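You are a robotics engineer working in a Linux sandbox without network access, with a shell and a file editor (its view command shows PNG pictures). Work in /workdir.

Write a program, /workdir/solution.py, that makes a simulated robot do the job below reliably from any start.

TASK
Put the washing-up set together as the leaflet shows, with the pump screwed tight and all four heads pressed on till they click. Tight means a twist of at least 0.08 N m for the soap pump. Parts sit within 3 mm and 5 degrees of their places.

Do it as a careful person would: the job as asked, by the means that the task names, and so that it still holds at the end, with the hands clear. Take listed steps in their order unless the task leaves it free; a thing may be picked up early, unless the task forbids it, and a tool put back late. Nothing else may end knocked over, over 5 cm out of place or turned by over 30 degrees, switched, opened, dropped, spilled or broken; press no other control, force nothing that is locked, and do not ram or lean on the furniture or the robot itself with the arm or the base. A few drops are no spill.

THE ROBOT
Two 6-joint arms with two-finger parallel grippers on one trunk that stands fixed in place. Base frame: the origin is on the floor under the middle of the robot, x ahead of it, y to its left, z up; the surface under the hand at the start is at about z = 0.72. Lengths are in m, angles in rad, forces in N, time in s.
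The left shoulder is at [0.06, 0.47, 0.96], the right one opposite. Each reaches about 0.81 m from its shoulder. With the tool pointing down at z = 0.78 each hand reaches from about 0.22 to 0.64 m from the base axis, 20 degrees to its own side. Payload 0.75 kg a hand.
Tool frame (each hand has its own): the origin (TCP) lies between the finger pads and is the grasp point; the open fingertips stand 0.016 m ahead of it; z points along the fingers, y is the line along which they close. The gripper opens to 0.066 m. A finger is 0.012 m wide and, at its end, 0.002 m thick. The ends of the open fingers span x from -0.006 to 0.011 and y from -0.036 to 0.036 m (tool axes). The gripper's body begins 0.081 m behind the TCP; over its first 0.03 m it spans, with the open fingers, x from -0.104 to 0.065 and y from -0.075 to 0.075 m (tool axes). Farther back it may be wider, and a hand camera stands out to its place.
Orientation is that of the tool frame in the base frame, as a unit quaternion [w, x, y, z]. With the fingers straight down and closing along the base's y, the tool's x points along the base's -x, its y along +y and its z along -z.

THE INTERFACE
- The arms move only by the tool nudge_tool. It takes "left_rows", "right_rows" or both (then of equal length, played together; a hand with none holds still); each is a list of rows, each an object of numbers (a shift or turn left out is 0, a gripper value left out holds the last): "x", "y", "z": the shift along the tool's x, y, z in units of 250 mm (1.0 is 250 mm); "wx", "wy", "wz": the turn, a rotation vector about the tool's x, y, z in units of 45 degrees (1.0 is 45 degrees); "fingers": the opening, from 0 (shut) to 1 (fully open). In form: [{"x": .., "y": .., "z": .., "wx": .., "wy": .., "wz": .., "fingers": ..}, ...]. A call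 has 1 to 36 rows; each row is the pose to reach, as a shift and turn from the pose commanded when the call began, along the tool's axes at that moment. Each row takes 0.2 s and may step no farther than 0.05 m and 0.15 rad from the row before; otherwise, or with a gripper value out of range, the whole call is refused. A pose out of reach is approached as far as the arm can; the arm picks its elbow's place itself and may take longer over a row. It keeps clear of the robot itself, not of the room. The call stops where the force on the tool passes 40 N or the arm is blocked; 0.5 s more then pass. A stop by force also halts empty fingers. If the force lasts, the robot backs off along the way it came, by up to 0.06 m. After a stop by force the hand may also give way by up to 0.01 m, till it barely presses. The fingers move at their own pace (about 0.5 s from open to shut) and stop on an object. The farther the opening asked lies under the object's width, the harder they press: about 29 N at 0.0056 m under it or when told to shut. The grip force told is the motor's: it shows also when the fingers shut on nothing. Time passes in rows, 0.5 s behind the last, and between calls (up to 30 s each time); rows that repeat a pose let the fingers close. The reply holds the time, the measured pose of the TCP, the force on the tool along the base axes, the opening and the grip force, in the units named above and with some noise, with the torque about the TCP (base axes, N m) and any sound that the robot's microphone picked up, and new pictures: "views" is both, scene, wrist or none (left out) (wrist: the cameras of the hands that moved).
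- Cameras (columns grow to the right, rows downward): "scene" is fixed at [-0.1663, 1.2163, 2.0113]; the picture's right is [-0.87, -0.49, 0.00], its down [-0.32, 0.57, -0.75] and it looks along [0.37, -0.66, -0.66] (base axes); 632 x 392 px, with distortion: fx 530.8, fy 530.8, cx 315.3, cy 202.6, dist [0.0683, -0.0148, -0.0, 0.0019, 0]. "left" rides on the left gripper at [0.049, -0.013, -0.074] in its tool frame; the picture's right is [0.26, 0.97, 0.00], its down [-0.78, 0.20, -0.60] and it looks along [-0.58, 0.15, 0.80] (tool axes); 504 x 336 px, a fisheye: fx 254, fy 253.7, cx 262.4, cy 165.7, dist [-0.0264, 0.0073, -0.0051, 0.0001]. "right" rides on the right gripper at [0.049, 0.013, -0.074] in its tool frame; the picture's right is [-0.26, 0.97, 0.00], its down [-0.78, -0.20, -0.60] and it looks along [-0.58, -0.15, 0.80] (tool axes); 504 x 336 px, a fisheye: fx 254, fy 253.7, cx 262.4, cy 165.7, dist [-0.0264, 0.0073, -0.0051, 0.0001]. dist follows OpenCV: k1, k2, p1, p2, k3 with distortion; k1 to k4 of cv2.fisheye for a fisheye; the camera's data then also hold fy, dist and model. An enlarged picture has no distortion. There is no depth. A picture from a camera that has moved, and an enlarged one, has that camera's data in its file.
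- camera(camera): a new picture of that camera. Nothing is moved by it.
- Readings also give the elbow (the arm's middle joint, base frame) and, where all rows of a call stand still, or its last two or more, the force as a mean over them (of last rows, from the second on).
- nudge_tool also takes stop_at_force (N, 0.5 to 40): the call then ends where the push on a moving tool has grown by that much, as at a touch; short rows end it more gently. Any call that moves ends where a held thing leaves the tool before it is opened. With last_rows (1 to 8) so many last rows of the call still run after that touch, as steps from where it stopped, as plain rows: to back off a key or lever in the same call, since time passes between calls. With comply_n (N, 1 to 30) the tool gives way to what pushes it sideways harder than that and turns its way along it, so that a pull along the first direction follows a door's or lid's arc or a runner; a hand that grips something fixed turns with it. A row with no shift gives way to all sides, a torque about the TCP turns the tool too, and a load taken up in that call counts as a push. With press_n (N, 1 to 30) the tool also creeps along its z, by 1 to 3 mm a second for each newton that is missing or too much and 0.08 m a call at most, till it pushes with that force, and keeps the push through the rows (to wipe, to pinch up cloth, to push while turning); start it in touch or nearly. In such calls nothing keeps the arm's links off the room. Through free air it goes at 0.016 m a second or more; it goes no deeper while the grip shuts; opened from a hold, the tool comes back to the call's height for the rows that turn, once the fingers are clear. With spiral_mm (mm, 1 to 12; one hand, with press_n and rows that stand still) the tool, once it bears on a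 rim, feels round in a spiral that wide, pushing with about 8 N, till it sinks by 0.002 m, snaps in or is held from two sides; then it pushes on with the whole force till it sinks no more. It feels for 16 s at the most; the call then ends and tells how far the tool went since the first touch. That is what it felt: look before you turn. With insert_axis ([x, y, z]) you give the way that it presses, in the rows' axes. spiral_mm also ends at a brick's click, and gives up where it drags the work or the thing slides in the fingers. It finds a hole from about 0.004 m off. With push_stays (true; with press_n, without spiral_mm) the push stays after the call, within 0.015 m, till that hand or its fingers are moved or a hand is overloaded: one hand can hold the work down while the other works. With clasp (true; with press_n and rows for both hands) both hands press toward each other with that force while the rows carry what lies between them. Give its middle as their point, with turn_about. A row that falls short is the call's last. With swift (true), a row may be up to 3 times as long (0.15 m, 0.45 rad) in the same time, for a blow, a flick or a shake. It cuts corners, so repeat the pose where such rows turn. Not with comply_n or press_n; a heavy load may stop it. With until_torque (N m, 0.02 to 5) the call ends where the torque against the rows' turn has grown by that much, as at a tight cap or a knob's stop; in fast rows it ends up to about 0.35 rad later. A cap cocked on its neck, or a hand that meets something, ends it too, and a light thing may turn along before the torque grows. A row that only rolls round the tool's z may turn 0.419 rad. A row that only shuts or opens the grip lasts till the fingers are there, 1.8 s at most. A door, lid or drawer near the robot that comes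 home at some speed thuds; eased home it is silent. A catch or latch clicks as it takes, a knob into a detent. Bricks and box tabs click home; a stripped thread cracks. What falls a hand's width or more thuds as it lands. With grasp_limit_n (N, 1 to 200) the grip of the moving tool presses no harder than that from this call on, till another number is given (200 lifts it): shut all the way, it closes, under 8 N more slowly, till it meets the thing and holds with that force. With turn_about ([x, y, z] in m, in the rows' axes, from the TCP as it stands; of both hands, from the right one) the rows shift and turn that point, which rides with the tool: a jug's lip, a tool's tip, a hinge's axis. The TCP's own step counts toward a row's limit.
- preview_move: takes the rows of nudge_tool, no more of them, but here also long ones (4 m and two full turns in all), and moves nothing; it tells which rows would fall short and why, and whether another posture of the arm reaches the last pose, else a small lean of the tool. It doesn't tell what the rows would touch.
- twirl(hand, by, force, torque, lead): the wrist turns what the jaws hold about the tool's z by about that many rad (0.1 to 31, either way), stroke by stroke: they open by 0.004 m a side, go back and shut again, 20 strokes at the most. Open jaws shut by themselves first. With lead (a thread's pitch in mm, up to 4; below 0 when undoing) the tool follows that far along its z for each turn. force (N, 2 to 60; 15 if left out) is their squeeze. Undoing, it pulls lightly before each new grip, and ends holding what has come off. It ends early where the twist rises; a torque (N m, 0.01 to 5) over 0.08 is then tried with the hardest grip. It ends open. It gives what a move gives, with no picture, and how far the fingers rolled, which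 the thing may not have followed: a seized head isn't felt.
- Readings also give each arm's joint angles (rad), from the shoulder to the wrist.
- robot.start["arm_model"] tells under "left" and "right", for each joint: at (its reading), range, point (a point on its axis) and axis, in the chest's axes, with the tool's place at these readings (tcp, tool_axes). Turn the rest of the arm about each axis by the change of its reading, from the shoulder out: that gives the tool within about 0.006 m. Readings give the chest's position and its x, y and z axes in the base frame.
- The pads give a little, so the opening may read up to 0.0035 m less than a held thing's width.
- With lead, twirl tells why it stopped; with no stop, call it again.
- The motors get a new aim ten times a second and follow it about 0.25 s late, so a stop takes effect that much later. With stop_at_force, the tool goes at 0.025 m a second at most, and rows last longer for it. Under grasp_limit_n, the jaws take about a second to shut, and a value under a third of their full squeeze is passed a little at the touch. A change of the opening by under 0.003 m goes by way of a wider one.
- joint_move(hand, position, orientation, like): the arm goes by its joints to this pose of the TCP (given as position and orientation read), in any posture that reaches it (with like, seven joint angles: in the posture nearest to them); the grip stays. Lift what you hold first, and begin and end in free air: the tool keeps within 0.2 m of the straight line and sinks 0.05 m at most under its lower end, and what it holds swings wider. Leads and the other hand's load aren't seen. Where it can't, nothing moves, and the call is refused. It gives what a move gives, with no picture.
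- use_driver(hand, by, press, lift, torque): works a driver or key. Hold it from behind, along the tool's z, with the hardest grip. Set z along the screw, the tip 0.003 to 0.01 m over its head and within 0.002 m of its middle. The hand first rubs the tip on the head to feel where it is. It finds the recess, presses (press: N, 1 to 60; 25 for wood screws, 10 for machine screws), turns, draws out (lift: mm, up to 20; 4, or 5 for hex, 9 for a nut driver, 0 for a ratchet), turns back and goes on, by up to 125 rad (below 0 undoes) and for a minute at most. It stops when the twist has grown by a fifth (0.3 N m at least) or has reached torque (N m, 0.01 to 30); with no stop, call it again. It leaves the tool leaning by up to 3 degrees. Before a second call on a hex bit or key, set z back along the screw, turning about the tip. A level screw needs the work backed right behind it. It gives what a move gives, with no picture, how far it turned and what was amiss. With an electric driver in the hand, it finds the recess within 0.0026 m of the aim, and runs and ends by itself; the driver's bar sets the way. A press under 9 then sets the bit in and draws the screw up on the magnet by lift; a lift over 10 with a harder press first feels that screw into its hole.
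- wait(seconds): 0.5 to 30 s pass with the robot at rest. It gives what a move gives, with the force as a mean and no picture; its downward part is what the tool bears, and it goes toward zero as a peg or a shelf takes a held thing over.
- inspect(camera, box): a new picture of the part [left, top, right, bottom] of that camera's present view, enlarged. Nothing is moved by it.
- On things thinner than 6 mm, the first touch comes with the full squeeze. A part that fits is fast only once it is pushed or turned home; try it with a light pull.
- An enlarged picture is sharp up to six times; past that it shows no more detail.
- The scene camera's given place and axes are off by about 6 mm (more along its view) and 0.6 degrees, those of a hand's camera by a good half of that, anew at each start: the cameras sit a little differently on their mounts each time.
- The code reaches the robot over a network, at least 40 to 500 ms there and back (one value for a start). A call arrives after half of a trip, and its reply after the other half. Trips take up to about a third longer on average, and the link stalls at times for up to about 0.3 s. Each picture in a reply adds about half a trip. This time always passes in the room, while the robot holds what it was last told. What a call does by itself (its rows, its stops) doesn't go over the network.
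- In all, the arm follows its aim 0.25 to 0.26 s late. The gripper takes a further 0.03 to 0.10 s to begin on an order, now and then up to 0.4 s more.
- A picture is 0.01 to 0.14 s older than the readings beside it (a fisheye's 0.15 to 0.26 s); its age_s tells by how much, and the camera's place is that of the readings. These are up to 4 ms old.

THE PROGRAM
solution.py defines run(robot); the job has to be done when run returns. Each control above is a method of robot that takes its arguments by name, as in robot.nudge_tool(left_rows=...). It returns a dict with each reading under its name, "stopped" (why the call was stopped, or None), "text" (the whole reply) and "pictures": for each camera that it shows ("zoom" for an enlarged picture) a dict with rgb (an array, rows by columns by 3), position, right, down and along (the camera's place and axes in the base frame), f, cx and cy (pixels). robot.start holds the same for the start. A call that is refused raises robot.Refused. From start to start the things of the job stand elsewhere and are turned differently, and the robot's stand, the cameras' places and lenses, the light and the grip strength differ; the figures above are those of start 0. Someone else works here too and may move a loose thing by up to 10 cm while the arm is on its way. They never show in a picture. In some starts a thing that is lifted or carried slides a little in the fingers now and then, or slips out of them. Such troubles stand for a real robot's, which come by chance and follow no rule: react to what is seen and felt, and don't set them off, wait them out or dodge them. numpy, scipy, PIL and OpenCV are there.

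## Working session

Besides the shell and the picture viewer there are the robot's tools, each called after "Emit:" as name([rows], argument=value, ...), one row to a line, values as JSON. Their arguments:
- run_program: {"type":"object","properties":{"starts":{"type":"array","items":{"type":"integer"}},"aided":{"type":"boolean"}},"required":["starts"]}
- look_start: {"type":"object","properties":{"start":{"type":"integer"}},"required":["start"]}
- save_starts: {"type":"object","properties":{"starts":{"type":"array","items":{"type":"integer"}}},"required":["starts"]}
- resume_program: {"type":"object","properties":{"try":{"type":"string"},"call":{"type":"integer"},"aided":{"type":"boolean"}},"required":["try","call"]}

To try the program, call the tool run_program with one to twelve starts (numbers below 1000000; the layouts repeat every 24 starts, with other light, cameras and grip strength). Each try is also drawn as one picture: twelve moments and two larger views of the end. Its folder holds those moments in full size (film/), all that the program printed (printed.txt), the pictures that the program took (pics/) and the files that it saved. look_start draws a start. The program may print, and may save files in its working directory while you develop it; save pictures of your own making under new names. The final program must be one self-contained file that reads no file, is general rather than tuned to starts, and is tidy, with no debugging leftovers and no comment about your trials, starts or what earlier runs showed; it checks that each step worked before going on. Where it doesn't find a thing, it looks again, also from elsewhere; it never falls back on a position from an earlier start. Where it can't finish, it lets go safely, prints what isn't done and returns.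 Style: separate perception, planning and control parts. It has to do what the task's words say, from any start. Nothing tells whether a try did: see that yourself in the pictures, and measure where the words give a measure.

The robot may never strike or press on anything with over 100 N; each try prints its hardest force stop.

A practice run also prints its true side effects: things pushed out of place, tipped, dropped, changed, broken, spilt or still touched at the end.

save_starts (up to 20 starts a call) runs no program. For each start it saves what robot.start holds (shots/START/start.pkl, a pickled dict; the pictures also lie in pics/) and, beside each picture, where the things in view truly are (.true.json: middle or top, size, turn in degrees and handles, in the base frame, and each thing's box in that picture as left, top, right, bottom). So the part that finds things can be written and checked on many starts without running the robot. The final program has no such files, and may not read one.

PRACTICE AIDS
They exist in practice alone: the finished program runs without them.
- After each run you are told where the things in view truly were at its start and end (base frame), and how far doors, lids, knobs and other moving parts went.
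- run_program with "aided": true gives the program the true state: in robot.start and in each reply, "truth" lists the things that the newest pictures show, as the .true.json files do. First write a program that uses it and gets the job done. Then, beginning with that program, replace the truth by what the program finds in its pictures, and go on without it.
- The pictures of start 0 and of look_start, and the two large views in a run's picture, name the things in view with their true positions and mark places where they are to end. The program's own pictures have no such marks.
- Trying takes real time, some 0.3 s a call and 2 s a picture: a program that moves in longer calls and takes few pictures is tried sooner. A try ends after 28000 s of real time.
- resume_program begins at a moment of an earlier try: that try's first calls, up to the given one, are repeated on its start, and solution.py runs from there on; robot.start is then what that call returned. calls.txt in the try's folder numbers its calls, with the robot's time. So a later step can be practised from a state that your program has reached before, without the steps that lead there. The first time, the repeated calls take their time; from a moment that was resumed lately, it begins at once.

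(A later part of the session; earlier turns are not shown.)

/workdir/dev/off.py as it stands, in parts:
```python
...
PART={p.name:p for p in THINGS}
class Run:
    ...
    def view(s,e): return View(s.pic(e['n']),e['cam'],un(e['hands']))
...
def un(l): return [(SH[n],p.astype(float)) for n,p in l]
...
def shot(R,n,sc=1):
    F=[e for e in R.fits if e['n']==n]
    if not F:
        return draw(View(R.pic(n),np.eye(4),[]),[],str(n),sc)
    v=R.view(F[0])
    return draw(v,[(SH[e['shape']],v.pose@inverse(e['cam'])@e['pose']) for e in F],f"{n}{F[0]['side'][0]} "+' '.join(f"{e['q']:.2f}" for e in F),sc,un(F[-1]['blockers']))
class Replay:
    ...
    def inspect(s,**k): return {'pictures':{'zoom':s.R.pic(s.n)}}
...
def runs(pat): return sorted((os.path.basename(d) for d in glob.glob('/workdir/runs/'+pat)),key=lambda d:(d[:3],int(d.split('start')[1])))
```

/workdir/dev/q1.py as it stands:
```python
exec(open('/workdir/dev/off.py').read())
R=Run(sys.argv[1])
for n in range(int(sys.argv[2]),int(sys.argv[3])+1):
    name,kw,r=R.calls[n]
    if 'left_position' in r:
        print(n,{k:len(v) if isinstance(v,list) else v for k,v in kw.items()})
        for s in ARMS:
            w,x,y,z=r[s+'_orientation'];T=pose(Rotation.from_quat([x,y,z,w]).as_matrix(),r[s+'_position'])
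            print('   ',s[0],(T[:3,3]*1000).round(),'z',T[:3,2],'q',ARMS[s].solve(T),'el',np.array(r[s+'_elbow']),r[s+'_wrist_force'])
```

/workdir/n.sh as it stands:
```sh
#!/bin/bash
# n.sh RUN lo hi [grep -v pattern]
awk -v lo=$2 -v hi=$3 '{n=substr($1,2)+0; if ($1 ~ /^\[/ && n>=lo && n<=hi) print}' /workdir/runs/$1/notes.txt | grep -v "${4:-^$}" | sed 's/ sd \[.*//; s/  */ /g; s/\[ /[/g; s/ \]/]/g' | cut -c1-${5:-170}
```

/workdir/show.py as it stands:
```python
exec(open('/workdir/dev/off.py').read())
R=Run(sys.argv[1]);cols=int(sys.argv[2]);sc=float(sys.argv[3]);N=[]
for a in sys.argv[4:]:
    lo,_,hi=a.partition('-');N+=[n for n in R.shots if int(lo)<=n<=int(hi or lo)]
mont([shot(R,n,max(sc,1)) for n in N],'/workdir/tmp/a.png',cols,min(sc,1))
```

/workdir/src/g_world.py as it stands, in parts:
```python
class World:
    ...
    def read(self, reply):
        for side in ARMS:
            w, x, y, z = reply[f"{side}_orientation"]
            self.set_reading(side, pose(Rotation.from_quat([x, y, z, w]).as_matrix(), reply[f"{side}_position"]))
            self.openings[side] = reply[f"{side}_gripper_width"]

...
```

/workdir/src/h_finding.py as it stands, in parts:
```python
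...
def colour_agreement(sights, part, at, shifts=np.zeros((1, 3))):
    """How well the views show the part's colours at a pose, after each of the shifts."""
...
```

```bash
cd /workdir; python dev/q1.py 020_start3 370 386 | cut -c1-150; ./n.sh 020_start4 222 240 "zzz" 150
```

```text
370 {'left_rows': 4}
    l [444. 342. 797.] z [-0.65 -0.41 -0.64] q [ 0.09  0.9   1.3   0.49  1.69 -2.63] el [0.33 0.45 1.1 ] [11.3, -1.4, -7.6]
    r [ 396. -404. 1103.] z [ 0.18  0.06 -0.98] q [ 0.18 -0.18  1.64  0.02  1.49 -0.02] el [ 0.07 -0.47  1.27] [2.2, 1.4, -1.0]
372 {'left_rows': 19}
    l [285.   4. 950.] z [ 0.51  0.33 -0.8 ] q [ 1.34  0.74  0.94 -0.61  1.69 -1.2 ] el [0.12 0.23 1.14] [-4.3, 17.8, -2.8]
    r [ 396. -404. 1103.] z [ 0.18  0.06 -0.98] q [ 0.18 -0.18  1.64  0.02  1.49 -0.02] el [ 0.07 -0.47  1.27] [2.4, 1.0, -0.4]
374 {'right_rows': 12}
    l [286.   4. 951.] z [ 0.51  0.33 -0.79] q [ 1.34  0.74  0.93 -0.62  1.69 -1.2 ] el [0.12 0.23 1.14] [-3.2, 12.5, -1.6]
    r [360. -80. 878.] z [-0.68  0.63 -0.38] q [ 0.55  0.82  1.34  1.1   1.57 -0.04] el [ 0.28 -0.34  1.12] [-9.9, -6.1, 3.7]
376 {'right_rows': 36}
    l [286.   4. 950.] z [ 0.51  0.33 -0.79] q [ 1.34  0.74  0.93 -0.62  1.69 -1.2 ] el [0.12 0.23 1.14] [-2.4, 7.6, -0.8]
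    r [ 252.  -88. 1133.] z [ 0.49 -0.13 -0.86] q [ 1.35  0.23  1.12 -0.55  1.78  0.83] el [ 0.09 -0.35  1.24] [-2.5, -11.3, -7.6]
378 {'left_rows': 1}
    l [287.   4. 950.] z [ 0.51  0.33 -0.79] q [ 1.34  0.75  0.92 -0.62  1.7  -1.2 ] el [0.12 0.23 1.14] [-5.2, 17.2, -2.0]
    r [ 252.  -88. 1133.] z [ 0.49 -0.13 -0.86] q [ 1.35  0.23  1.12 -0.55  1.78  0.82] el [ 0.09 -0.35  1.24] [-1.3, -8.8, -5.2]
379 {'right_rows': 11}
    l [287.   4. 950.] z [ 0.51  0.33 -0.79] q [ 1.34  0.75  0.92 -0.62  1.7  -1.2 ] el [0.12 0.23 1.14] [-3.3, 14.9, -2.0]
    r [ 403. -401. 1103.] z [ 0.18  0.04 -0.98] q [ 0.2  -0.15  1.61  0.    1.5   0.  ] el [ 0.07 -0.47  1.27] [9.8, 2.0, 5.5]
380 {'left_rows': 2}
    l [285.  -1. 946.] z [ 0.52  0.32 -0.79] q [ 1.35  0.76  0.92 -0.62  1.68 -1.18] el [0.12 0.23 1.14] [-2.0, 4.8, 0.8]
    r [ 402. -401. 1104.] z [ 0.18  0.04 -0.98] q [ 0.2  -0.15  1.61  0.    1.5   0.  ] el [ 0.07 -0.47  1.27] [8.8, 2.1, 3.7]
382 {'right_rows': 15}
    l [285.  -2. 945.] z [ 0.52  0.32 -0.79] q [ 1.35  0.76  0.92 -0.62  1.68 -1.18] el [0.11 0.23 1.13] [-1.5, 5.6, 0.5]
    r [367. -87. 881.] z [-0.66  0.54 -0.52] q [ 0.56  0.79  1.29  0.95  1.56 -1.01] el [ 0.28 -0.34  1.13] [-3.6, -1.3, 2.6]
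384 {'right_rows': 36}
    l [285.  -2. 945.] z [ 0.52  0.32 -0.79] q [ 1.35  0.76  0.91 -0.62  1.68 -1.19] el [0.11 0.23 1.13] [-0.6, 2.9, -0.1]
    r [ 354. -191. 1120.] z [ 0.3  -0.15 -0.94] q [ 0.92  0.11  1.27 -0.34  1.69  0.82] el [ 0.12 -0.4   1.25] [-6.0, -8.1, -6.0]
385 {'right_rows': 15}
    l [285.  -2. 944.] z [ 0.52  0.32 -0.79] q [ 1.35  0.76  0.91 -0.62  1.68 -1.19] el [0.11 0.23 1.13] [-1.2, 3.7, 0.2]
    r [ 237.  -70. 1133.] z [ 0.51 -0.12 -0.85] q [ 1.4   0.28  1.05 -0.57  1.81  0.82] el [ 0.09 -0.33  1.23] [-2.5, -12.2, -7.9]
[222] line l miss [2.15 1.45 2.88] [-0.2 -0.4 -0.3] z 810.11 F [-10.4, 8.1, 4.7]
[223] line l miss [2.5 2.58 5.99] [-0.1 -0.3 0.9] z 814.01 F [1.3, -2.6, -7.5]
[224] line l miss [-4.41 -3.02 -2.77] [0.1 0.6 0.1] z 831.78 F [4.2, -3.2, -6.3]
[225] see l beech board q 0.84 sur 2.14 d [-2.43 1.8 2.67 0.08 -0.77 0.34]
[226] line l miss [-0.83 0.01 -0.31] [-0.1 -0. -0.1] z 853.39 F [1.2, -0.9, -5.8]
[227] line l miss [-0.44 -0.5 -0.34] [0. 0.2 -0.1] z 873.42 F [1.6, -1.1, -7.0]
[228] see l divider 1 q 0.51 sur 24.02 d [5.76 -18.41 -1.83 -16.99 -3.36 5.2]
[230] see l divider 1 q 0.53 sur 2.46 d [-0.61 -0.22 -0.57 -0.12 0.44 0.66]
[232] see r holder q 0.61 sur 0.88 d [-0.61 0.03 0.06 -0.49 -0.32 -0.03]
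[232] see r divider 1 q 0.62 sur 14.63 d [11.74 9.55 9.28 3.24 -25.33 -3.67]
[234] see r holder q 0.74 sur 1.88 d [0.54 0.14 -0.28 0.07 0.08 -0.29]
[234] see r divider 1 q 0.59 sur 17.72 d [3.94 -6.61 1.78 -4.51 -3.15 -2.27]
[235] TEXT nudge_tool None ['left hand out of reach, approached as far as the arm can: row 3 (row 3: the arm is stretched; short by 0.003 m and 0.052 
[235] TROUBLE a move ended early: out of reach
[236] see l divider 1 q 0.82 sur 2.37 d [-0.61 -0.65 0.07 -0.1 -0.02 -0.09]
[237] line l miss [0.56 -1.04 3.99] [-0.2 -0.1 -0.2] z 893.41 F [8.7, -15.2, -0.7]
[237] STATE divider 1 cpu 55 real 402
[240] see l divider 1 q 0.84 sur 2.28 d [1.32 -0.06 0.22 -0.02 -0.86 -0.13]
```

```bash
cd /workdir; ./n.sh 020_start4 208 222 "zzz" 130; python show.py 020_start4 4 0.7 213-236; cat src/f_vision.py
```

```text
[212] FIND divider 1 2 0.41 [447 127 729] tilt 3 yaw 90 true-err [3. 2. 0.] tilt 4 yaw -90.0
[212] see l divider 1 q 0.61 sur 0.81 d [0.36 -0.11 -1.17 0.37 -0.65 0.03]
[212] PLAN divider 1 exact 0.3 l p[0 0 67] a10 t11
[214] see l divider 1 q 0.78 sur 11.83 d [0.33 3.83 0.01 -8.25 -3.57 -0.74]
[215] line l miss [-0.7 0.82 1.13] [-0.3 -0.1 0.2] z 827.89 F [9.8, -8.1, -4.7]
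[215] lower to 24.04 h 22.64 lat [-0.53 0.38 -0.19]
[216] line l miss [0.08 -0.61 -2.53] [0.2 0. 0.1] z 817.96 F [-6.7, 5.7, 3.3]
[217] line l miss [-0.67 -0.99 0.62] [0.1 -0.1 0.1] z 805.72 F [-7.4, 5.1, 2.6]
[217] lower to 0.0 h -0.36 lat [-0.62 -1.1 0.28]
[218] see l divider 1 q 0.64 sur 29.9 d [-1.02 -1.61 -3.08 -3.26 -4.13 0.13]
[219] line l miss [-1.47 0.25 1.28] [-0.3 -0.1 0.1] z 801.95 F [10.3, -7.2, -5.2]
[220] grip left 0.0 -> 2.4 33.1
[221] line l miss [2.56 0.76 -1.92] [0.2 0. -0.8] z 809.92 F [-12.4, 10.7, 8.5]
[222] line l miss [2.15 1.45 2.88] [-0.2 -0.4 -0.3] z 810.11 F [-10.4, 8.1, 4.7]


def camera_pose(picture):
    axes = np.array([picture["right"], picture["down"], picture["along"]]).T
    return pose(Rotation.from_matrix(axes).as_matrix(), picture["position"])


def blur(image, sigma):
    return cv2.GaussianBlur(image, (0, 0), sigma)


def sample(image, pixels, shrunk=1):
    """The values at an array of pixel places, in an image shrunk so many times; zero outside it."""
    flat = ((pixels.reshape(-1, pixels.shape[-2], 2) + 0.5) / shrunk - 0.5).astype(np.float32)
    values = cv2.remap(image, np.clip(flat, -2, 9999), None, cv2.INTER_LINEAR)
    return values.reshape(pixels.shape[:-1] + image.shape[2:])


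def shrink(image, times):
    return image if times == 1 else cv2.resize(image, None, fx=1 / times, fy=1 / times, interpolation=cv2.INTER_AREA)


class View:
    """One enlarged picture, free of distortion, and where it was taken from."""

    CONTRAST = 0.025
    OPPONENTS = np.array([[1 / 3, 1 / 3, 1 / 3], [1.2, -1.2, 0], [0.5, 0.5, -1]], np.float32)
    HUES = np.array([[0.58, 0.23, -0.81], [0.81, -1.39, 0.58], [1 / 3, 1 / 3, 1 / 3]], np.float32)

    def __init__(self, picture, at, hands, side=None, joints=None):
        self.rgb, self.focal = np.asarray(picture["rgb"]), picture["f"]
        self.centre = np.array([picture["cx"], picture["cy"]])
        self.size = np.array(self.rgb.shape[1::-1])
        self.pose, self.hands, self.side, self.joints = at, hands, side, joints
        self._maps = {}

    @property
    def eye(self):
        return self.pose[:3, 3]

    def project(self, points):
        """Pixel places and depths of points in the base frame."""
        local = (points - self.eye) @ self.pose[:3, :3]
        depth = np.maximum(local[..., 2:], 1e-4)
        return local[..., :2] / depth * self.focal + self.centre, depth

    def ray(self, pixels):
        slope = (np.asarray(pixels) - self.centre) / self.focal
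        return unit(slope @ self.pose[:3, :2].T + self.pose[:3, 2])

    def frames(self, points):
        pixels = self.project(points)[0]
        return np.all((pixels > 3) & (pixels < self.size - 4), axis=-1)

    def shows(self, points, blockers):
        """Which points lie in the picture with neither a hand nor a blocker before them."""
        seen = self.frames(points)
        seen[seen] = in_sight(self.eye, points[seen], self.hands + blockers)
        return seen

    @cached_property
    def edges(self):
        """Colour gradients in double-angle form, and their energy, relative to the brightness."""
        image = blur(self.rgb.astype(np.float32), 0.9)
        light = blur(image.mean(axis=2), 6) + 0.25 * image.mean() + 1
        channels = cv2.transform(image, self.OPPONENTS)
        gx, gy = (cv2.Sobel(channels, -1, *order, scale=1 / 8) for order in ((1, 0), (0, 1)))
        xx, yy, xy = (np.einsum("ijk,ijk->ij", a, b) / light ** 2 for a, b in ((gx, gx), (gy, gy), (gx, gy)))
        return np.dstack([xx - yy, 2 * xy, xx + yy]).astype(np.float32)

    def edges_at(self, pixels, width):
        """Edge directions smeared over so many pixels; a lone edge peaks near one."""
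        shrunk = width / 1.5
        if width not in self._maps:
            directions = shrink(self.edges[..., :2] / (self.edges[..., 2:] + self.CONTRAST ** 2), shrunk)
            self._maps[width] = blur(directions, 1.5) * np.float32(np.hypot(1, shrunk))
        return sample(self._maps[width], pixels, shrunk)

    @cached_property
    def looks(self):
        """Warmth, tint, brightness against the surroundings and roughness, at a third of the size."""
        logs = np.log(shrink(self.rgb.astype(np.float32), 3) + 4)
        warmth, tint, light = cv2.split(cv2.transform(logs, self.HUES))
        xx, xy, energy = cv2.split(blur(shrink(self.edges, 3), 1))
        return np.dstack([warmth, tint, light - blur(light, 14), np.log(np.maximum(energy - np.hypot(xx, xy), 1e-8)) / 2])

    def _density(self, colour):
        mean, deviation = np.array(LOOKS[colour], np.float32)
        return (1 + np.sum(((self.looks - mean) / deviation) ** 2, axis=2) / 8) ** -6 / deviation.prod()

    def likeness(self, colour):
        """For each pixel the chance that it shows this colour rather than the table or a board."""
        if colour not in self._maps:
            ground = sum(weight * self._density(wood) for wood, weight in GROUND.items() if wood != colour) + 15
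            self._maps[colour] = 1 - ground / (ground + self._density(colour))
        return self._maps[colour]

    def uncovered(self, shapes):
        """A map that is one where none of the shapes shows, at a third of the size."""
        mask = np.ones(self.looks.shape[:2], np.float32)
        for shape, at in shapes:
            pixels, depth = self.project(apply(at, shape.corners))
            pixels = pixels[depth[:, 0] > 10 * MM]
            if len(pixels) > 2:
                cv2.fillConvexPoly(mask, cv2.convexHull((pixels / 3).astype(np.int32)), 0)
        return cv2.erode(mask, np.ones((3, 3)))

    def free_memory(self):
        self._maps.clear()
        vars(self).pop("edges", None)


def in_sight(eye, points, blockers):
    seen = np.ones(len(points), bool)
    for shape, at in blockers:
        back = inverse(at)
        seen[seen] = ~shape.hides(apply(back, eye), apply(back, points[seen]))
    return seen


def doubled(normals):
    return np.stack([normals[:, 0] ** 2 - normals[:, 1] ** 2, 2 * normals[:, 0] * normals[:, 1]], axis=1)


class Outline:
    """The edges of a shape that one view shows when the shape is at about a given pose."""

    def __init__(self, view, shape, at, blockers, most=2000):
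        self.view = view
        index = shape.edges_facing(apply(inverse(at), view.eye))
        index = index[shape.edge_sharp[index]]
        stride = 1 + len(index) // most
        index = index[::stride]
        self.index = index[view.shows(apply(at, shape.edge_points[index]), [(shape, at)] + blockers)]
        self.points, self.steps = shape.edge_points[self.index], shape.edge_steps[self.index] * stride
        self.put(at)

    def put(self, at):
        """Project the edges at this pose, and work out how their pixels move with it."""
        view, points = self.view, apply(at, self.points)
        self.pixels, depth = view.project(points)
        along = view.project(points + self.steps @ at[:3, :3].T)[0] - self.pixels
        self.lengths, self.normals = norm(along, axis=1), unit(along)[:, ::-1] * [1, -1]
        slide = (view.focal * view.pose[:3, :2].T
                 - (self.pixels - view.centre)[..., None] * view.pose[:3, 2]) / depth[..., None]
        self.flow = np.concatenate([slide, np.cross((points - at[:3, 3])[:, None], slide)], axis=2)
        self.scale = view.focal / np.median(depth) if len(depth) else 1.0

    def score(self, twists, width, count=120):
        """How well the smeared edges of the picture agree after each of many small twists."""
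        share = (np.arange(count) + 0.5) / count * self.lengths.sum()
        some = np.searchsorted(np.cumsum(self.lengths), share)
        pixels = self.pixels[some] + (twists @ self.flow[some].reshape(-1, 6).T).reshape(len(twists), -1, 2)
        found = self.view.edges_at(pixels, width)
        return np.clip(np.einsum("ijk,jk->ij", found, doubled(self.normals[some])), -0.2, 1).mean(axis=1)

    def match(self, reach):
        """For each edge point the way along its normal to an edge of the picture, and a weight."""
        reach = int(max(reach, 0.8 * MM * self.scale))
        offsets = np.arange(-reach - 1, reach + 2.0)
        found = sample(self.view.edges, self.pixels[:, None] + self.normals[:, None] * offsets[:, None])
        strength = np.sqrt(np.maximum(np.einsum("ijk,ik->ij", found[..., :2], doubled(self.normals)), 0))
        before, here, after = strength[:, :-2], strength[:, 1:-1], strength[:, 2:]
        peak = (here > before) & (here >= after)
        way = offsets[1:-1] + np.where(peak, (before - after) / np.minimum(2 * (before - 2 * here + after), -1e-9), 0)
        weight = peak * here ** 2 / (here ** 2 + View.CONTRAST ** 2) * np.exp(-2 * (way / reach) ** 2)
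        best = np.arange(len(way)), weight.argmax(axis=1)
        return way[best], weight[best]


@dataclass
class Fit:
    pose: np.ndarray
    quality: float = 0.0                # the share of the expected edges that the pictures show
    twist: np.ndarray = None            # from the guess to where the pictures alone put it
    information: np.ndarray = None
    surprise: float = 0.0               # squared distance from the guess, in deviations


class Matcher:
    """Fits a shape to one or more views, starting from a guess with a covariance."""

    INDEPENDENT = 14        # an outline counts as no more than this many measurements

    def __init__(self, views, shape, guess, covariance, blockers=()):
        self.views, self.shape, self.blockers = views, shape, list(blockers)
        self.guess, self.covariance = guess, covariance + spread(0.02, 0.01)
        self.stiffness = np.linalg.inv(self.covariance)
        self.random = np.random.default_rng(0)

    def outlines(self, at):
        found = (Outline(view, self.shape, at, self.blockers) for view in self.views)
        return [outline for outline in found if outline.lengths.sum() > 25]

    def fit(self):
        outlines = self.outlines(self.guess)
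        if not outlines:
            return Fit(self.guess)
        fits = [self.refine(moved(self.guess, twist)) for twist in self._search(outlines)]
        return max(fits, key=lambda fit: fit.quality - 0.003 * fit.surprise)

    def _draw(self, covariance, count):
        return self.random.standard_normal((count, 6)) @ np.linalg.cholesky(covariance).T

    def _search(self, outlines):
        """A few distinct promising twists, from a swarm that narrows as the edges sharpen."""
        flow = np.concatenate([outline.flow for outline in outlines]).reshape(-1, 6)
        metric = flow.T @ flow / len(flow)
        unsure = np.sqrt(np.trace(metric @ self.covariance))
        swarm = np.vstack([np.zeros(6), self._draw(2 * self.covariance, 800)])
        for width in [w for w in (12, 6, 6, 3) if w < unsure / 1.5] + [3, 1.5, 1.5]:
            score = np.mean([outline.score(swarm, width) for outline in outlines], axis=0)
            score -= 0.003 * np.sum(swarm @ self.stiffness * swarm, axis=1)
            leaders = self._distinct(swarm[np.argsort(-score)[:200]], metric, width, 12)
            step = np.linalg.inv(3 * self.stiffness + metric / (0.6 * width) ** 2)
            swarm = np.repeat(leaders, 50, axis=0)
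            swarm = np.vstack([leaders, swarm + self._draw(step, len(swarm))])
        return self._distinct(np.vstack([leaders[:1], np.zeros(6), leaders]), metric, 3, 3)

    @staticmethod
    def _distinct(twists, metric, apart, count):
        chosen = []
        while len(twists) and len(chosen) < count:
            chosen.append(twists[0])
            away = twists - twists[0]
            twists = twists[np.sum(away @ metric * away, axis=1) > apart ** 2]
        return np.array(chosen)

    def refine(self, at):
        for reaches in ((7, 5, 5), (4, 3, 3)):
            outlines = self.outlines(at)
            if not outlines:
                return Fit(self.guess)
            for reach in reaches:
                information, pull, quality = self._equations(outlines, at, reach)
                away = twist_between(self.guess, at)
                at = moved(at, np.linalg.solve(information + self.stiffness, pull - self.stiffness @ away))
        twist = away + np.linalg.solve(information + 1e-4 * self.stiffness, pull)
        away = twist_between(self.guess, at)
        return Fit(at, quality, twist, self._tempered(information, at), away @ self.stiffness @ away)

    def _equations(self, outlines, at, reach):
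        information, pull, found, expected = np.zeros((6, 6)), np.zeros(6), 0.0, 0.0
        for outline in outlines:
            outline.put(at)
            way, weight = outline.match(reach)
            weight, length = weight * outline.lengths, outline.lengths.sum()
            found, expected = found + weight.sum(), expected + length
            variance = 0.4 ** 2 + (0.15 * MM * outline.scale) ** 2
            weight *= min(1 / 20, self.INDEPENDENT / length) / variance
            rows = np.einsum("ij,ijk->ik", outline.normals, outline.flow)
            information += rows.T @ (rows * weight[:, None])
            pull += rows.T @ (weight * way)
        return information, pull, found / expected

    def _tempered(self, information, at):
        """Apparent size tells little about distance, as the model's size is a little off."""
        sight = apply(at, self.shape.middle) - self.views[0].eye
        along = np.r_[sight * 0.3 * MM / self.shape.radius, np.zeros(3)]
        return np.linalg.solve(np.eye(6) + information @ np.outer(along, along), information)
```

View /workdir/tmp/a.png

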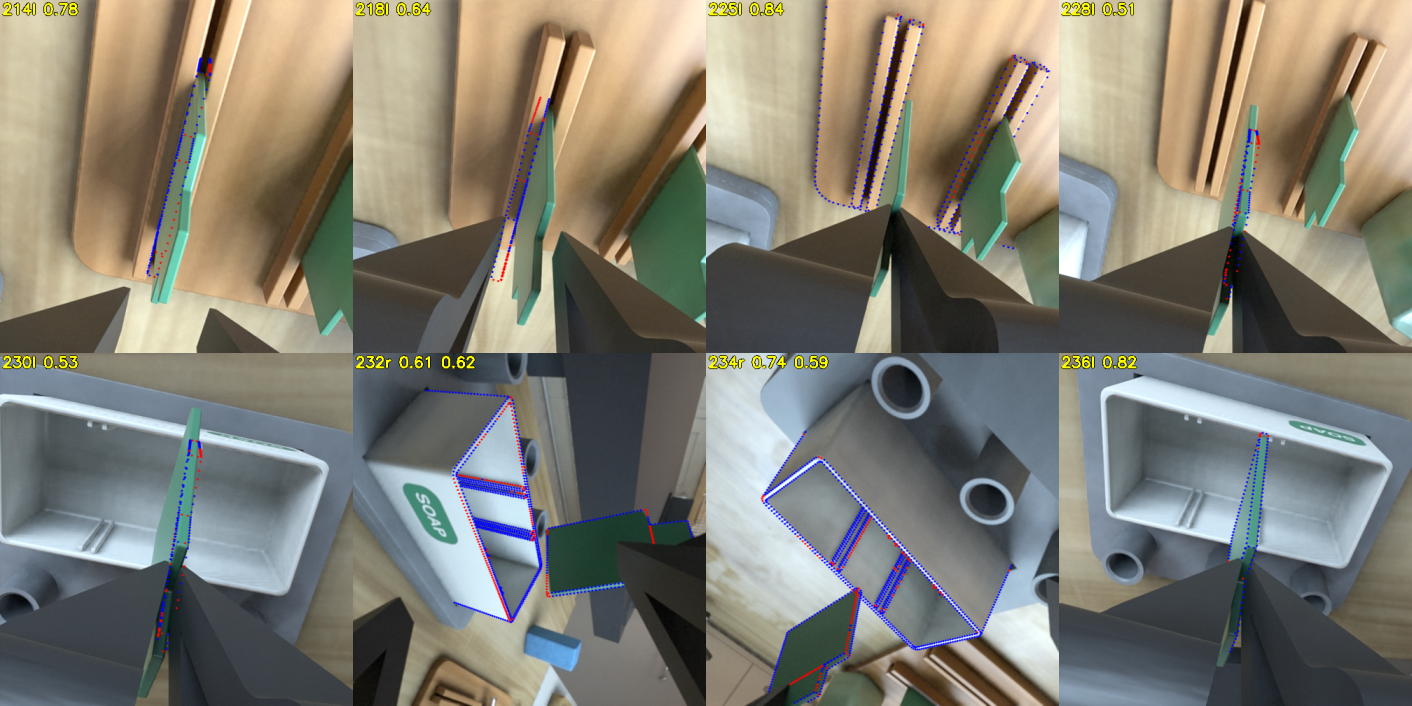

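```bash
cd /workdir; cat src/h_finding.py; cat dev/fake.py dev/fakex.py
```

```text
def in_the_way(eye, target, radius, shapes):
    """Those shapes that may hide something within the radius of the target."""
    near = []
    for shape, at in shapes:
        middle = apply(at, shape.middle) - eye
        along = np.clip(middle @ unit(target - eye), 0, norm(target - eye))
        if norm(middle - along * unit(target - eye)) < radius + shape.radius:
            near.append((shape, at))
    return near


def colour_agreement(sights, part, at, shifts=np.zeros((1, 3))):
    """How well the views show the part's colours at a pose, after each of the shifts."""
    points, normals, colours = (values[::3] for values in part.spots)
    points, normals = apply(at, points), normals @ at[:3, :3].T
    found = {}
    for view, blockers in sights:
        seen = np.sum(normals * unit(view.eye - points), axis=1) > 0.3
        seen[seen] = view.shows(points[seen], [(part.shape, at)] + blockers)
        for colour in set(colours[seen]):
            pixels = view.project(points[seen & (colours == colour)] + shifts[:, None])[0]
            found.setdefault(colour, []).append(sample(view.likeness(colour), pixels, 3))
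    found = [np.hstack(values) for values in found.values()]
    weights = np.sqrt([values.shape[1] for values in found])
    logs = sum((w * np.log(values.mean(axis=1) + 0.02) for w, values in zip(weights, found)), np.full(len(shifts), -2.0))
    return np.exp(logs / (weights.sum() + 0.5))


class Finder:
    """Searches views for a part whose place is unknown: first by colour, then by shape."""

    CELL = 6 * MM
    SURE, LIKELY, POSSIBLE = 0.55, 0.42, 0.28
    FLAT = spread((3, 3, 1), (0.4, 0.4, 6)), 1.0
    LEANING = spread(3, 6), 0.9
    UNCALIBRATED = spread((8, 8, 4), (1, 1, 2)), 1.0

    def __init__(self, world, views):
        self.world, self.views = world, views

    def find(self, part, near=None, reach=0.15, most_views=4):
        """The best pose for the part and its score; the pose that it was last seen in takes part."""
        others, best = self.world.shapes([part, *self.world.riders(part)]), (None, 0.0)
        if part in self.world.known:
            sights = self._sights(part, self.world.middle(part), others)[:most_views]
            best = max(best, *self._fits(part, self.world.pose(part), sights), key=lambda found: found[1])
        for spot in self._spots(part, near, reach):
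            sights = self._sights(part, spot, others)[:most_views]
            for guess in self._guesses(part, spot, sights) if sights else ():
                best = max(best, *self._fits(part, guess, sights), key=lambda found: found[1])
            if best[1] > self.SURE:
                break
        self._free_memory()
        return best

    def _spots(self, part, near, reach, count=5):
        """Places at which the views agree on the part's colours, the best first."""
        world, grid = self.world, self._grid(self.CELL)
        heights = {round(apply(part.resting(rest, 0, UP), part.mark)[2] / 0.015) * 0.015 for rest in part.rests}
        grids = np.stack([grid + UP * (height + 4 * MM) for height in heights])
        covers = world.shapes([part, *world.riders(part), STAND, BEECH, WALNUT])
        points, _, colours = part.spots
        size = np.sqrt(points[np.isin(colours, list(part.telling_colours))].var(axis=0).mean())
        votes, voters = np.zeros((2,) + grids.shape[:-1], np.float32)
        for view in self.views:
            sigma = np.clip(0.6 * size * view.focal / (view.eye[2] - TABLE) / 3, 1, 12)
            mask = view.uncovered(view.hands) * (0.25 + 0.75 * view.uncovered(covers))
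            likeness = np.max([view.likeness(colour) for colour in part.telling_colours], axis=0)
            share, weight = blur(likeness * mask, sigma), blur(mask, sigma)
            found = sample(np.dstack([np.sqrt(share * weight), weight]), view.project(grids)[0], 3)
            votes, voters = votes + found[..., 0], voters + found[..., 1]
        evidence = votes / (voters + 0.5) * world.on_table(grid)
        if STAND in world.known and part is not STAND:
            evidence[:, np.all(np.abs(apply(inverse(world.pose(STAND)), grid)[..., :2]) < (0.103, 0.073), axis=-1)] *= 0.5
        for other in world.known & set(LOOSE) - {part, *world.riders(part), *world.held.values()}:
            evidence *= norm((grid - apply(world.pose(other), other.mark))[..., :2], axis=-1) > 0.55 * other.shape.radius
        if near is not None:
            evidence *= norm((grid - near)[..., :2], axis=-1) < reach
        for _ in range(count):
            best = np.unravel_index(evidence.argmax(), evidence.shape)
            if evidence[best] > 0.12:
                yield grids[best]
            evidence *= norm((grid - grids[best])[..., :2], axis=-1) > 1.5 * size + 12 * MM

    def _sights(self, part, spot, others):
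        """The views that show a spot, the best first, each with what may be in its way."""
        probes = spot + 0.7 * part.shape.radius * np.vstack([np.zeros(3), rot_z(np.arange(8) * np.pi / 4)[:, 0]])
        rated = []
        for view in self.views:
            if view.frames(probes).any():
                blockers = in_the_way(view.eye, spot, 1.5 * part.shape.radius, others)
                share = view.shows(probes, blockers).mean()
                if share > 0.3:
                    rated.append((share - norm(view.eye - spot), view, blockers))
        return [(view, blockers) for _, view, blockers in sorted(rated, key=lambda item: -item[0])]

    def _guesses(self, part, spot, sights, count=3):
        """The resting poses about a spot that suit the views best."""
        step = 1.2 * MM + 0.035 * part.shape.radius
        twists = np.zeros((121, 6))
        twists[:, :2] = np.mgrid[-5:6, -5:6].reshape(2, -1).T * step
        floor, rated = self.world.floor(spot), []
        for rarity, rest in enumerate(part.rests):
            fold = part.fold if rest[0] in (0, 180) else 1
            turns = int(np.clip(np.ceil(part.shape.radius * 5 / step), 24, 36)) // fold if fold else 1
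            for yaw in np.arange(turns) * 2 * np.pi / turns / max(fold, 1):
                at = part.resting(rest, yaw, spot, floor)
                score = 0.6 * colour_agreement(sights[:3], part, at, twists[:, :3])
                for view, blockers in sights[:3]:
                    outline = Outline(view, part.shape, at, blockers, 150)
                    if len(outline.index) > 5:
                        width = min((3, 6, 12), key=lambda w: abs(np.log(w / (step * outline.scale))))
                        score += outline.score(twists, width, 50) / len(sights[:3])
                rated.append((score.max() - 0.02 * rarity, moved(at, twists[score.argmax()])))
        rated.sort(key=lambda item: -item[0])
        chosen = []
        for score, at in rated:
            if score > 0.8 * rated[0][0] and all(norm(twist_between(at, other)[3:]) > 25 * DEG for other in chosen):
                chosen.append(at)
        return [shift(z=self.world.floor(apply(at, part.mark)) - floor) @ at for at in chosen[:count]]

    def _fits(self, part, guess, sights):
        """The guess fitted to the views, once lying flat and once free to lean, with scores."""
        views = [view for view, _ in sights]
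        blockers = list({id(shape): (shape, at) for _, near in sights for shape, at in near}.values())
        blockers += [(rider.shape, guess @ inverse(self.world.pose(part)) @ self.world.pose(rider))
                     for rider in self.world.riders(part)]
        about = carry_twist(apply(guess, part.mark), guess[:3, 3])
        for covariance, trust in (self.FLAT, self.LEANING) if part in LOOSE else (self.UNCALIBRATED,):
            fit = Matcher(views, part.shape, guess, about @ covariance @ about.T, blockers).fit()
            score = trust * fit.quality * (0.3 + 0.7 * np.sqrt(colour_agreement(sights, part, fit.pose)[0]))
            yield fit.pose, score * self._plausibility(part, fit.pose)

    def _plausibility(self, part, at):
        """A loose part neither floats nor sinks in, and does not share its place with another."""
        if part not in LOOSE:
            return 1.0
        world, middle = self.world, apply(at, part.shape.middle)
        alone = all(norm(world.middle(other) - middle) > 15 * MM for other in world.known & set(LOOSE) - {part})
        return alone / (1 + (world.gap(part, at) / 0.02) ** 2)

    def find_board(self, board):
        """The boards lie square to the table and are redder than it."""
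        grid = self._grid(self.CELL / 2) + UP * (TABLE + BOARD_THICKNESS)
        total = sum(sample(np.dstack([view.looks[..., 1].clip(-0.1, 0.05), np.ones_like(view.looks[..., 1])])
                           * view.uncovered(view.hands + self.world.shapes())[..., None], view.project(grid)[0], 3)
                    for view in self.views)
        size = np.ptp(board.shape.corners, axis=0)[1::-1]
        inner, edge, outer = (cv2.boxFilter(total, -1, tuple(((size + more) / self.CELL).astype(int) * 2 + 1),
                                            normalize=False) for more in (-0.03, 0, 0.03))
        inside, outside = (band[..., 0] / (band[..., 1] + 1) for band in (edge - inner, outer - edge))
        contrast = (inside - outside) * self.world.on_table(grid, 0.03) * ((edge - inner)[..., 1] > 1500)
        best = None, 0.0
        for _ in range(3):
            spot = grid[np.unravel_index(contrast.argmax(), contrast.shape)]
            contrast *= norm(grid - spot, axis=-1) > 0.1
            sights = self._sights(board, spot, [])[:5]
            best = max(best, *self._fits(board, shift(*spot[:2], TABLE), sights), key=lambda found: found[1])
            self._free_memory()
        return best

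    def _free_memory(self):
        for view in self.views:
            view.free_memory()

    @staticmethod
    def _grid(cell):
        return np.moveaxis(np.mgrid[0.15:0.95:cell, -0.7:0.7:cell, 0:1][..., 0], 0, -1)
"""kinematic stand-in robot with blank pictures, to catch crashes"""
import sys,pickle,os;sys.path.insert(0,'/workdir')
import solution as S,numpy as np
from scipy.spatial.transform import Rotation
class Fake:
    class Refused(Exception):pass
    def __init__(s,run):
        s.start=pickle.load(open(f'/workdir/shots/{run}/start.pkl','rb'));s.P=dict(S.World(s.start).readings);s.w={h:.066 for h in s.P}
        import json,glob;s.start['truth']=json.load(open(f'/workdir/shots/{run}/pics/000_scene.true.json'))['things']
    def reply(s):
        r={k:v for k,v in s.start.items() if k!='pictures'};r['stopped']=None;r['text']=''
        for h,P in s.P.items():
            q=Rotation.from_matrix(P[:3,:3]).as_quat();r[h+'_orientation']=q[[3,0,1,2]];r[h+'_position']=P[:3,3];r[h+'_gripper_width']=s.w[h]
        return r
    def nudge_tool(s,**k):
        for h in s.P:
            P0=s.P[h]
            for row in k.get(h+'_rows',[]):
                P=P0@S.pose(S.rot(np.array([row['wx'],row['wy'],row['wz']])*np.pi/4),np.array([row['x'],row['y'],row['z']])*.25)
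                t=S.twist_between(s.P[h],P);assert S.norm(t[:3])<=.05 and S.norm(t[3:])<=.15,t
                s.P[h]=P;s.w[h]=row.get('fingers',s.w[h]/.066)*.066
        return s.reply()
    def inspect(s,camera,box):
        C=s.P[camera]@S.ARMS[camera].mount
        return dict(pictures=dict(zoom=dict(rgb=np.full((504,504,3),99,np.uint8),f=480,cx=252,cy=340,position=C[:3,3],right=C[:3,0],down=C[:3,1],along=C[:3,2])))
os.chdir('/workdir/tmp');S.run(Fake(sys.argv[1]))
# offline crash test: perfect vision
import os
_L = pickle.load(open('/workdir/tmp/labels.pkl', 'rb'))['013_start' + os.environ['LAY']]
Eyes.follow = lambda s, view, name, *a: Fit(np.eye(4), 1.0)
Finder.find = lambda s, part, *a, **k: (s.world.pose(part) if part in s.world.known else _L[part.name], 1.0)
Finder.find_board = lambda s, part: (_L[part.name], 1.0)
hook(Motion, 'grip', lambda s, r, side, o, *a, **k: o == 0 and (REC.robot.w.__setitem__(side, JOB.hands.grasps[side].width), s.world.openings.__setitem__(side, JOB.hands.grasps[side].width)))
hook(Job, '__init__', lambda s, r, *a: globals().__setitem__('JOB', s))
_lower = Motion.advance
Motion.advance = lambda s, t, to, step: _lower(s, t, max(to, 0), step) and to > 0
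```

```bash
cd /workdir; cat > dev/q2.py <<'E'
exec(open('/workdir/dev/off.py').read())
from collections import defaultdict
D=defaultdict(list)
for rn in runs(sys.argv[1]):
    R=Run(rn)
    for e in R.fits:
        if e['name'] not in PART: continue
        v=R.view(e);p=PART[e['name']];B=un(e['blockers'])
        c=[colour_agreement([(v,B)],p,P)[0] for P in (e['guess'],e['pose'])]
        D[e['name']].append((c[1],c[0],e['q'],rn[-1]+':'+str(e['n'])))
for k,v in D.items():
    v.sort();print(k,len(v),'med c %.2f q %.2f minq %.2f'%(np.median([x[0] for x in v]),np.median([x[2] for x in v]),min(x[2] for x in v)),' | '.join('%.2f(%.2f) q%.2f %s'%x for x in v[:4]))
E
time python dev/q2.py '020_*'
```

```text
stand 135 med c 0.52 q 0.78 minq 0.15 0.27(0.27) q0.15 0:540 | 0.34(0.34) q0.82 0:494 | 0.34(0.34) q0.79 0:516 | 0.34(0.34) q0.78 0:596
holder 124 med c 0.27 q 0.68 minq 0.27 0.02(0.02) q0.66 4:502 | 0.02(0.16) q0.62 4:350 | 0.08(0.08) q0.71 2:274 | 0.08(0.09) q0.62 0:227
divider 1 40 med c 0.20 q 0.73 minq 0.51 0.02(0.10) q0.64 4:218 | 0.02(0.15) q0.74 0:139 | 0.02(0.02) q0.81 4:262 | 0.02(0.19) q0.76 3:213
beech board 8 med c 0.24 q 0.84 minq 0.77 0.10(0.07) q0.86 0:147 | 0.11(0.08) q0.84 0:194 | 0.17(0.19) q0.79 3:221 | 0.22(0.23) q0.86 3:269
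divider 2 38 med c 0.17 q 0.72 minq 0.60 0.02(0.11) q0.80 0:187 | 0.02(0.19) q0.65 2:189 | 0.02(0.02) q0.77 2:226 | 0.03(0.20) q0.79 3:262
dispenser 54 med c 0.41 q 0.71 minq 0.55 0.25(0.24) q0.81 0:246 | 0.29(0.28) q0.82 0:234 | 0.30(0.30) q0.77 4:314 | 0.32(0.34) q0.69 4:409
pump 59 med c 0.26 q 0.75 minq 0.54 0.08(0.08) q0.72 3:371 | 0.08(0.07) q0.74 3:367 | 0.08(0.08) q0.69 3:360 | 0.09(0.07) q0.64 2:360
blue block 27 med c 0.57 q 0.76 minq 0.64 0.39(0.37) q0.93 2:379 | 0.44(0.46) q0.94 4:428 | 0.49(0.39) q0.75 4:416 | 0.50(0.49) q0.76 2:367
pink block 32 med c 0.49 q 0.75 minq 0.66 0.22(0.32) q0.73 0:426 | 0.37(0.36) q0.71 0:430 | 0.40(0.42) q0.71 0:434 | 0.40(0.41) q0.82 4:458
teal handle 38 med c 0.23 q 0.87 minq 0.67 0.02(0.02) q0.88 0:643 | 0.09(0.09) q0.82 4:542 | 0.13(0.13) q0.88 4:521 | 0.13(0.14) q0.85 2:489
orange handle 35 med c 0.25 q 0.85 minq 0.72 0.02(0.02) q0.72 0:683 | 0.13(0.14) q0.84 0:540 | 0.16(0.16) q0.88 0:682 | 0.17(0.15) q0.95 2:509
purple handle 31 med c 0.26 q 0.87 minq 0.81 0.08(0.10) q0.92 0:739 | 0.12(0.12) q0.89 4:600 | 0.13(0.12) q0.92 0:579 | 0.13(0.14) q0.87 0:581
teal head 37 med c 0.37 q 0.84 minq 0.51 0.11(0.15) q0.59 2:572 | 0.20(0.22) q0.85 4:637 | 0.24(0.21) q0.68 3:88 | 0.26(0.22) q0.71 3:75
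orange head 19 med c 0.51 q 0.92 minq 0.84 0.31(0.30) q0.88 0:663 | 0.31(0.29) q0.88 0:665 | 0.35(0.35) q0.90 4:697 | 0.39(0.38) q0.84 0:682
purple head 18 med c 0.48 q 0.84 minq 0.72 0.35(0.38) q0.90 4:101 | 0.36(0.37) q0.87 4:99 | 0.43(0.43) q0.94 4:108 | 0.44(0.44) q0.80 0:718
real	0m27.864s
user	0m23.505s
sys	0m3.775s
```

```bash
cd /workdir; cat > dev/q3.py <<'E'
exec(open('/workdir/dev/off.py').read())
ims=[]
for rn in runs('020_*'):
    R=Run(rn)
    for name in ('divider 1','divider 2'):
        F=[e for e in R.fits if e['name']==name][:4]
        for e in F[1:4]: ims.append(shot(R,e['n']))
import inspect;print(inspect.signature(mont))
rows=[np.hstack([cv2.resize(i,(300,300),interpolation=cv2.INTER_AREA) for i in ims[k:k+6]]) for k in range(0,24,6)]
cv2.imwrite('/workdir/tmp/a.png',np.vstack(rows))
E
python dev/q3.py
```

```text
(files, out, cols=2, scale=1.0, label=True)
```

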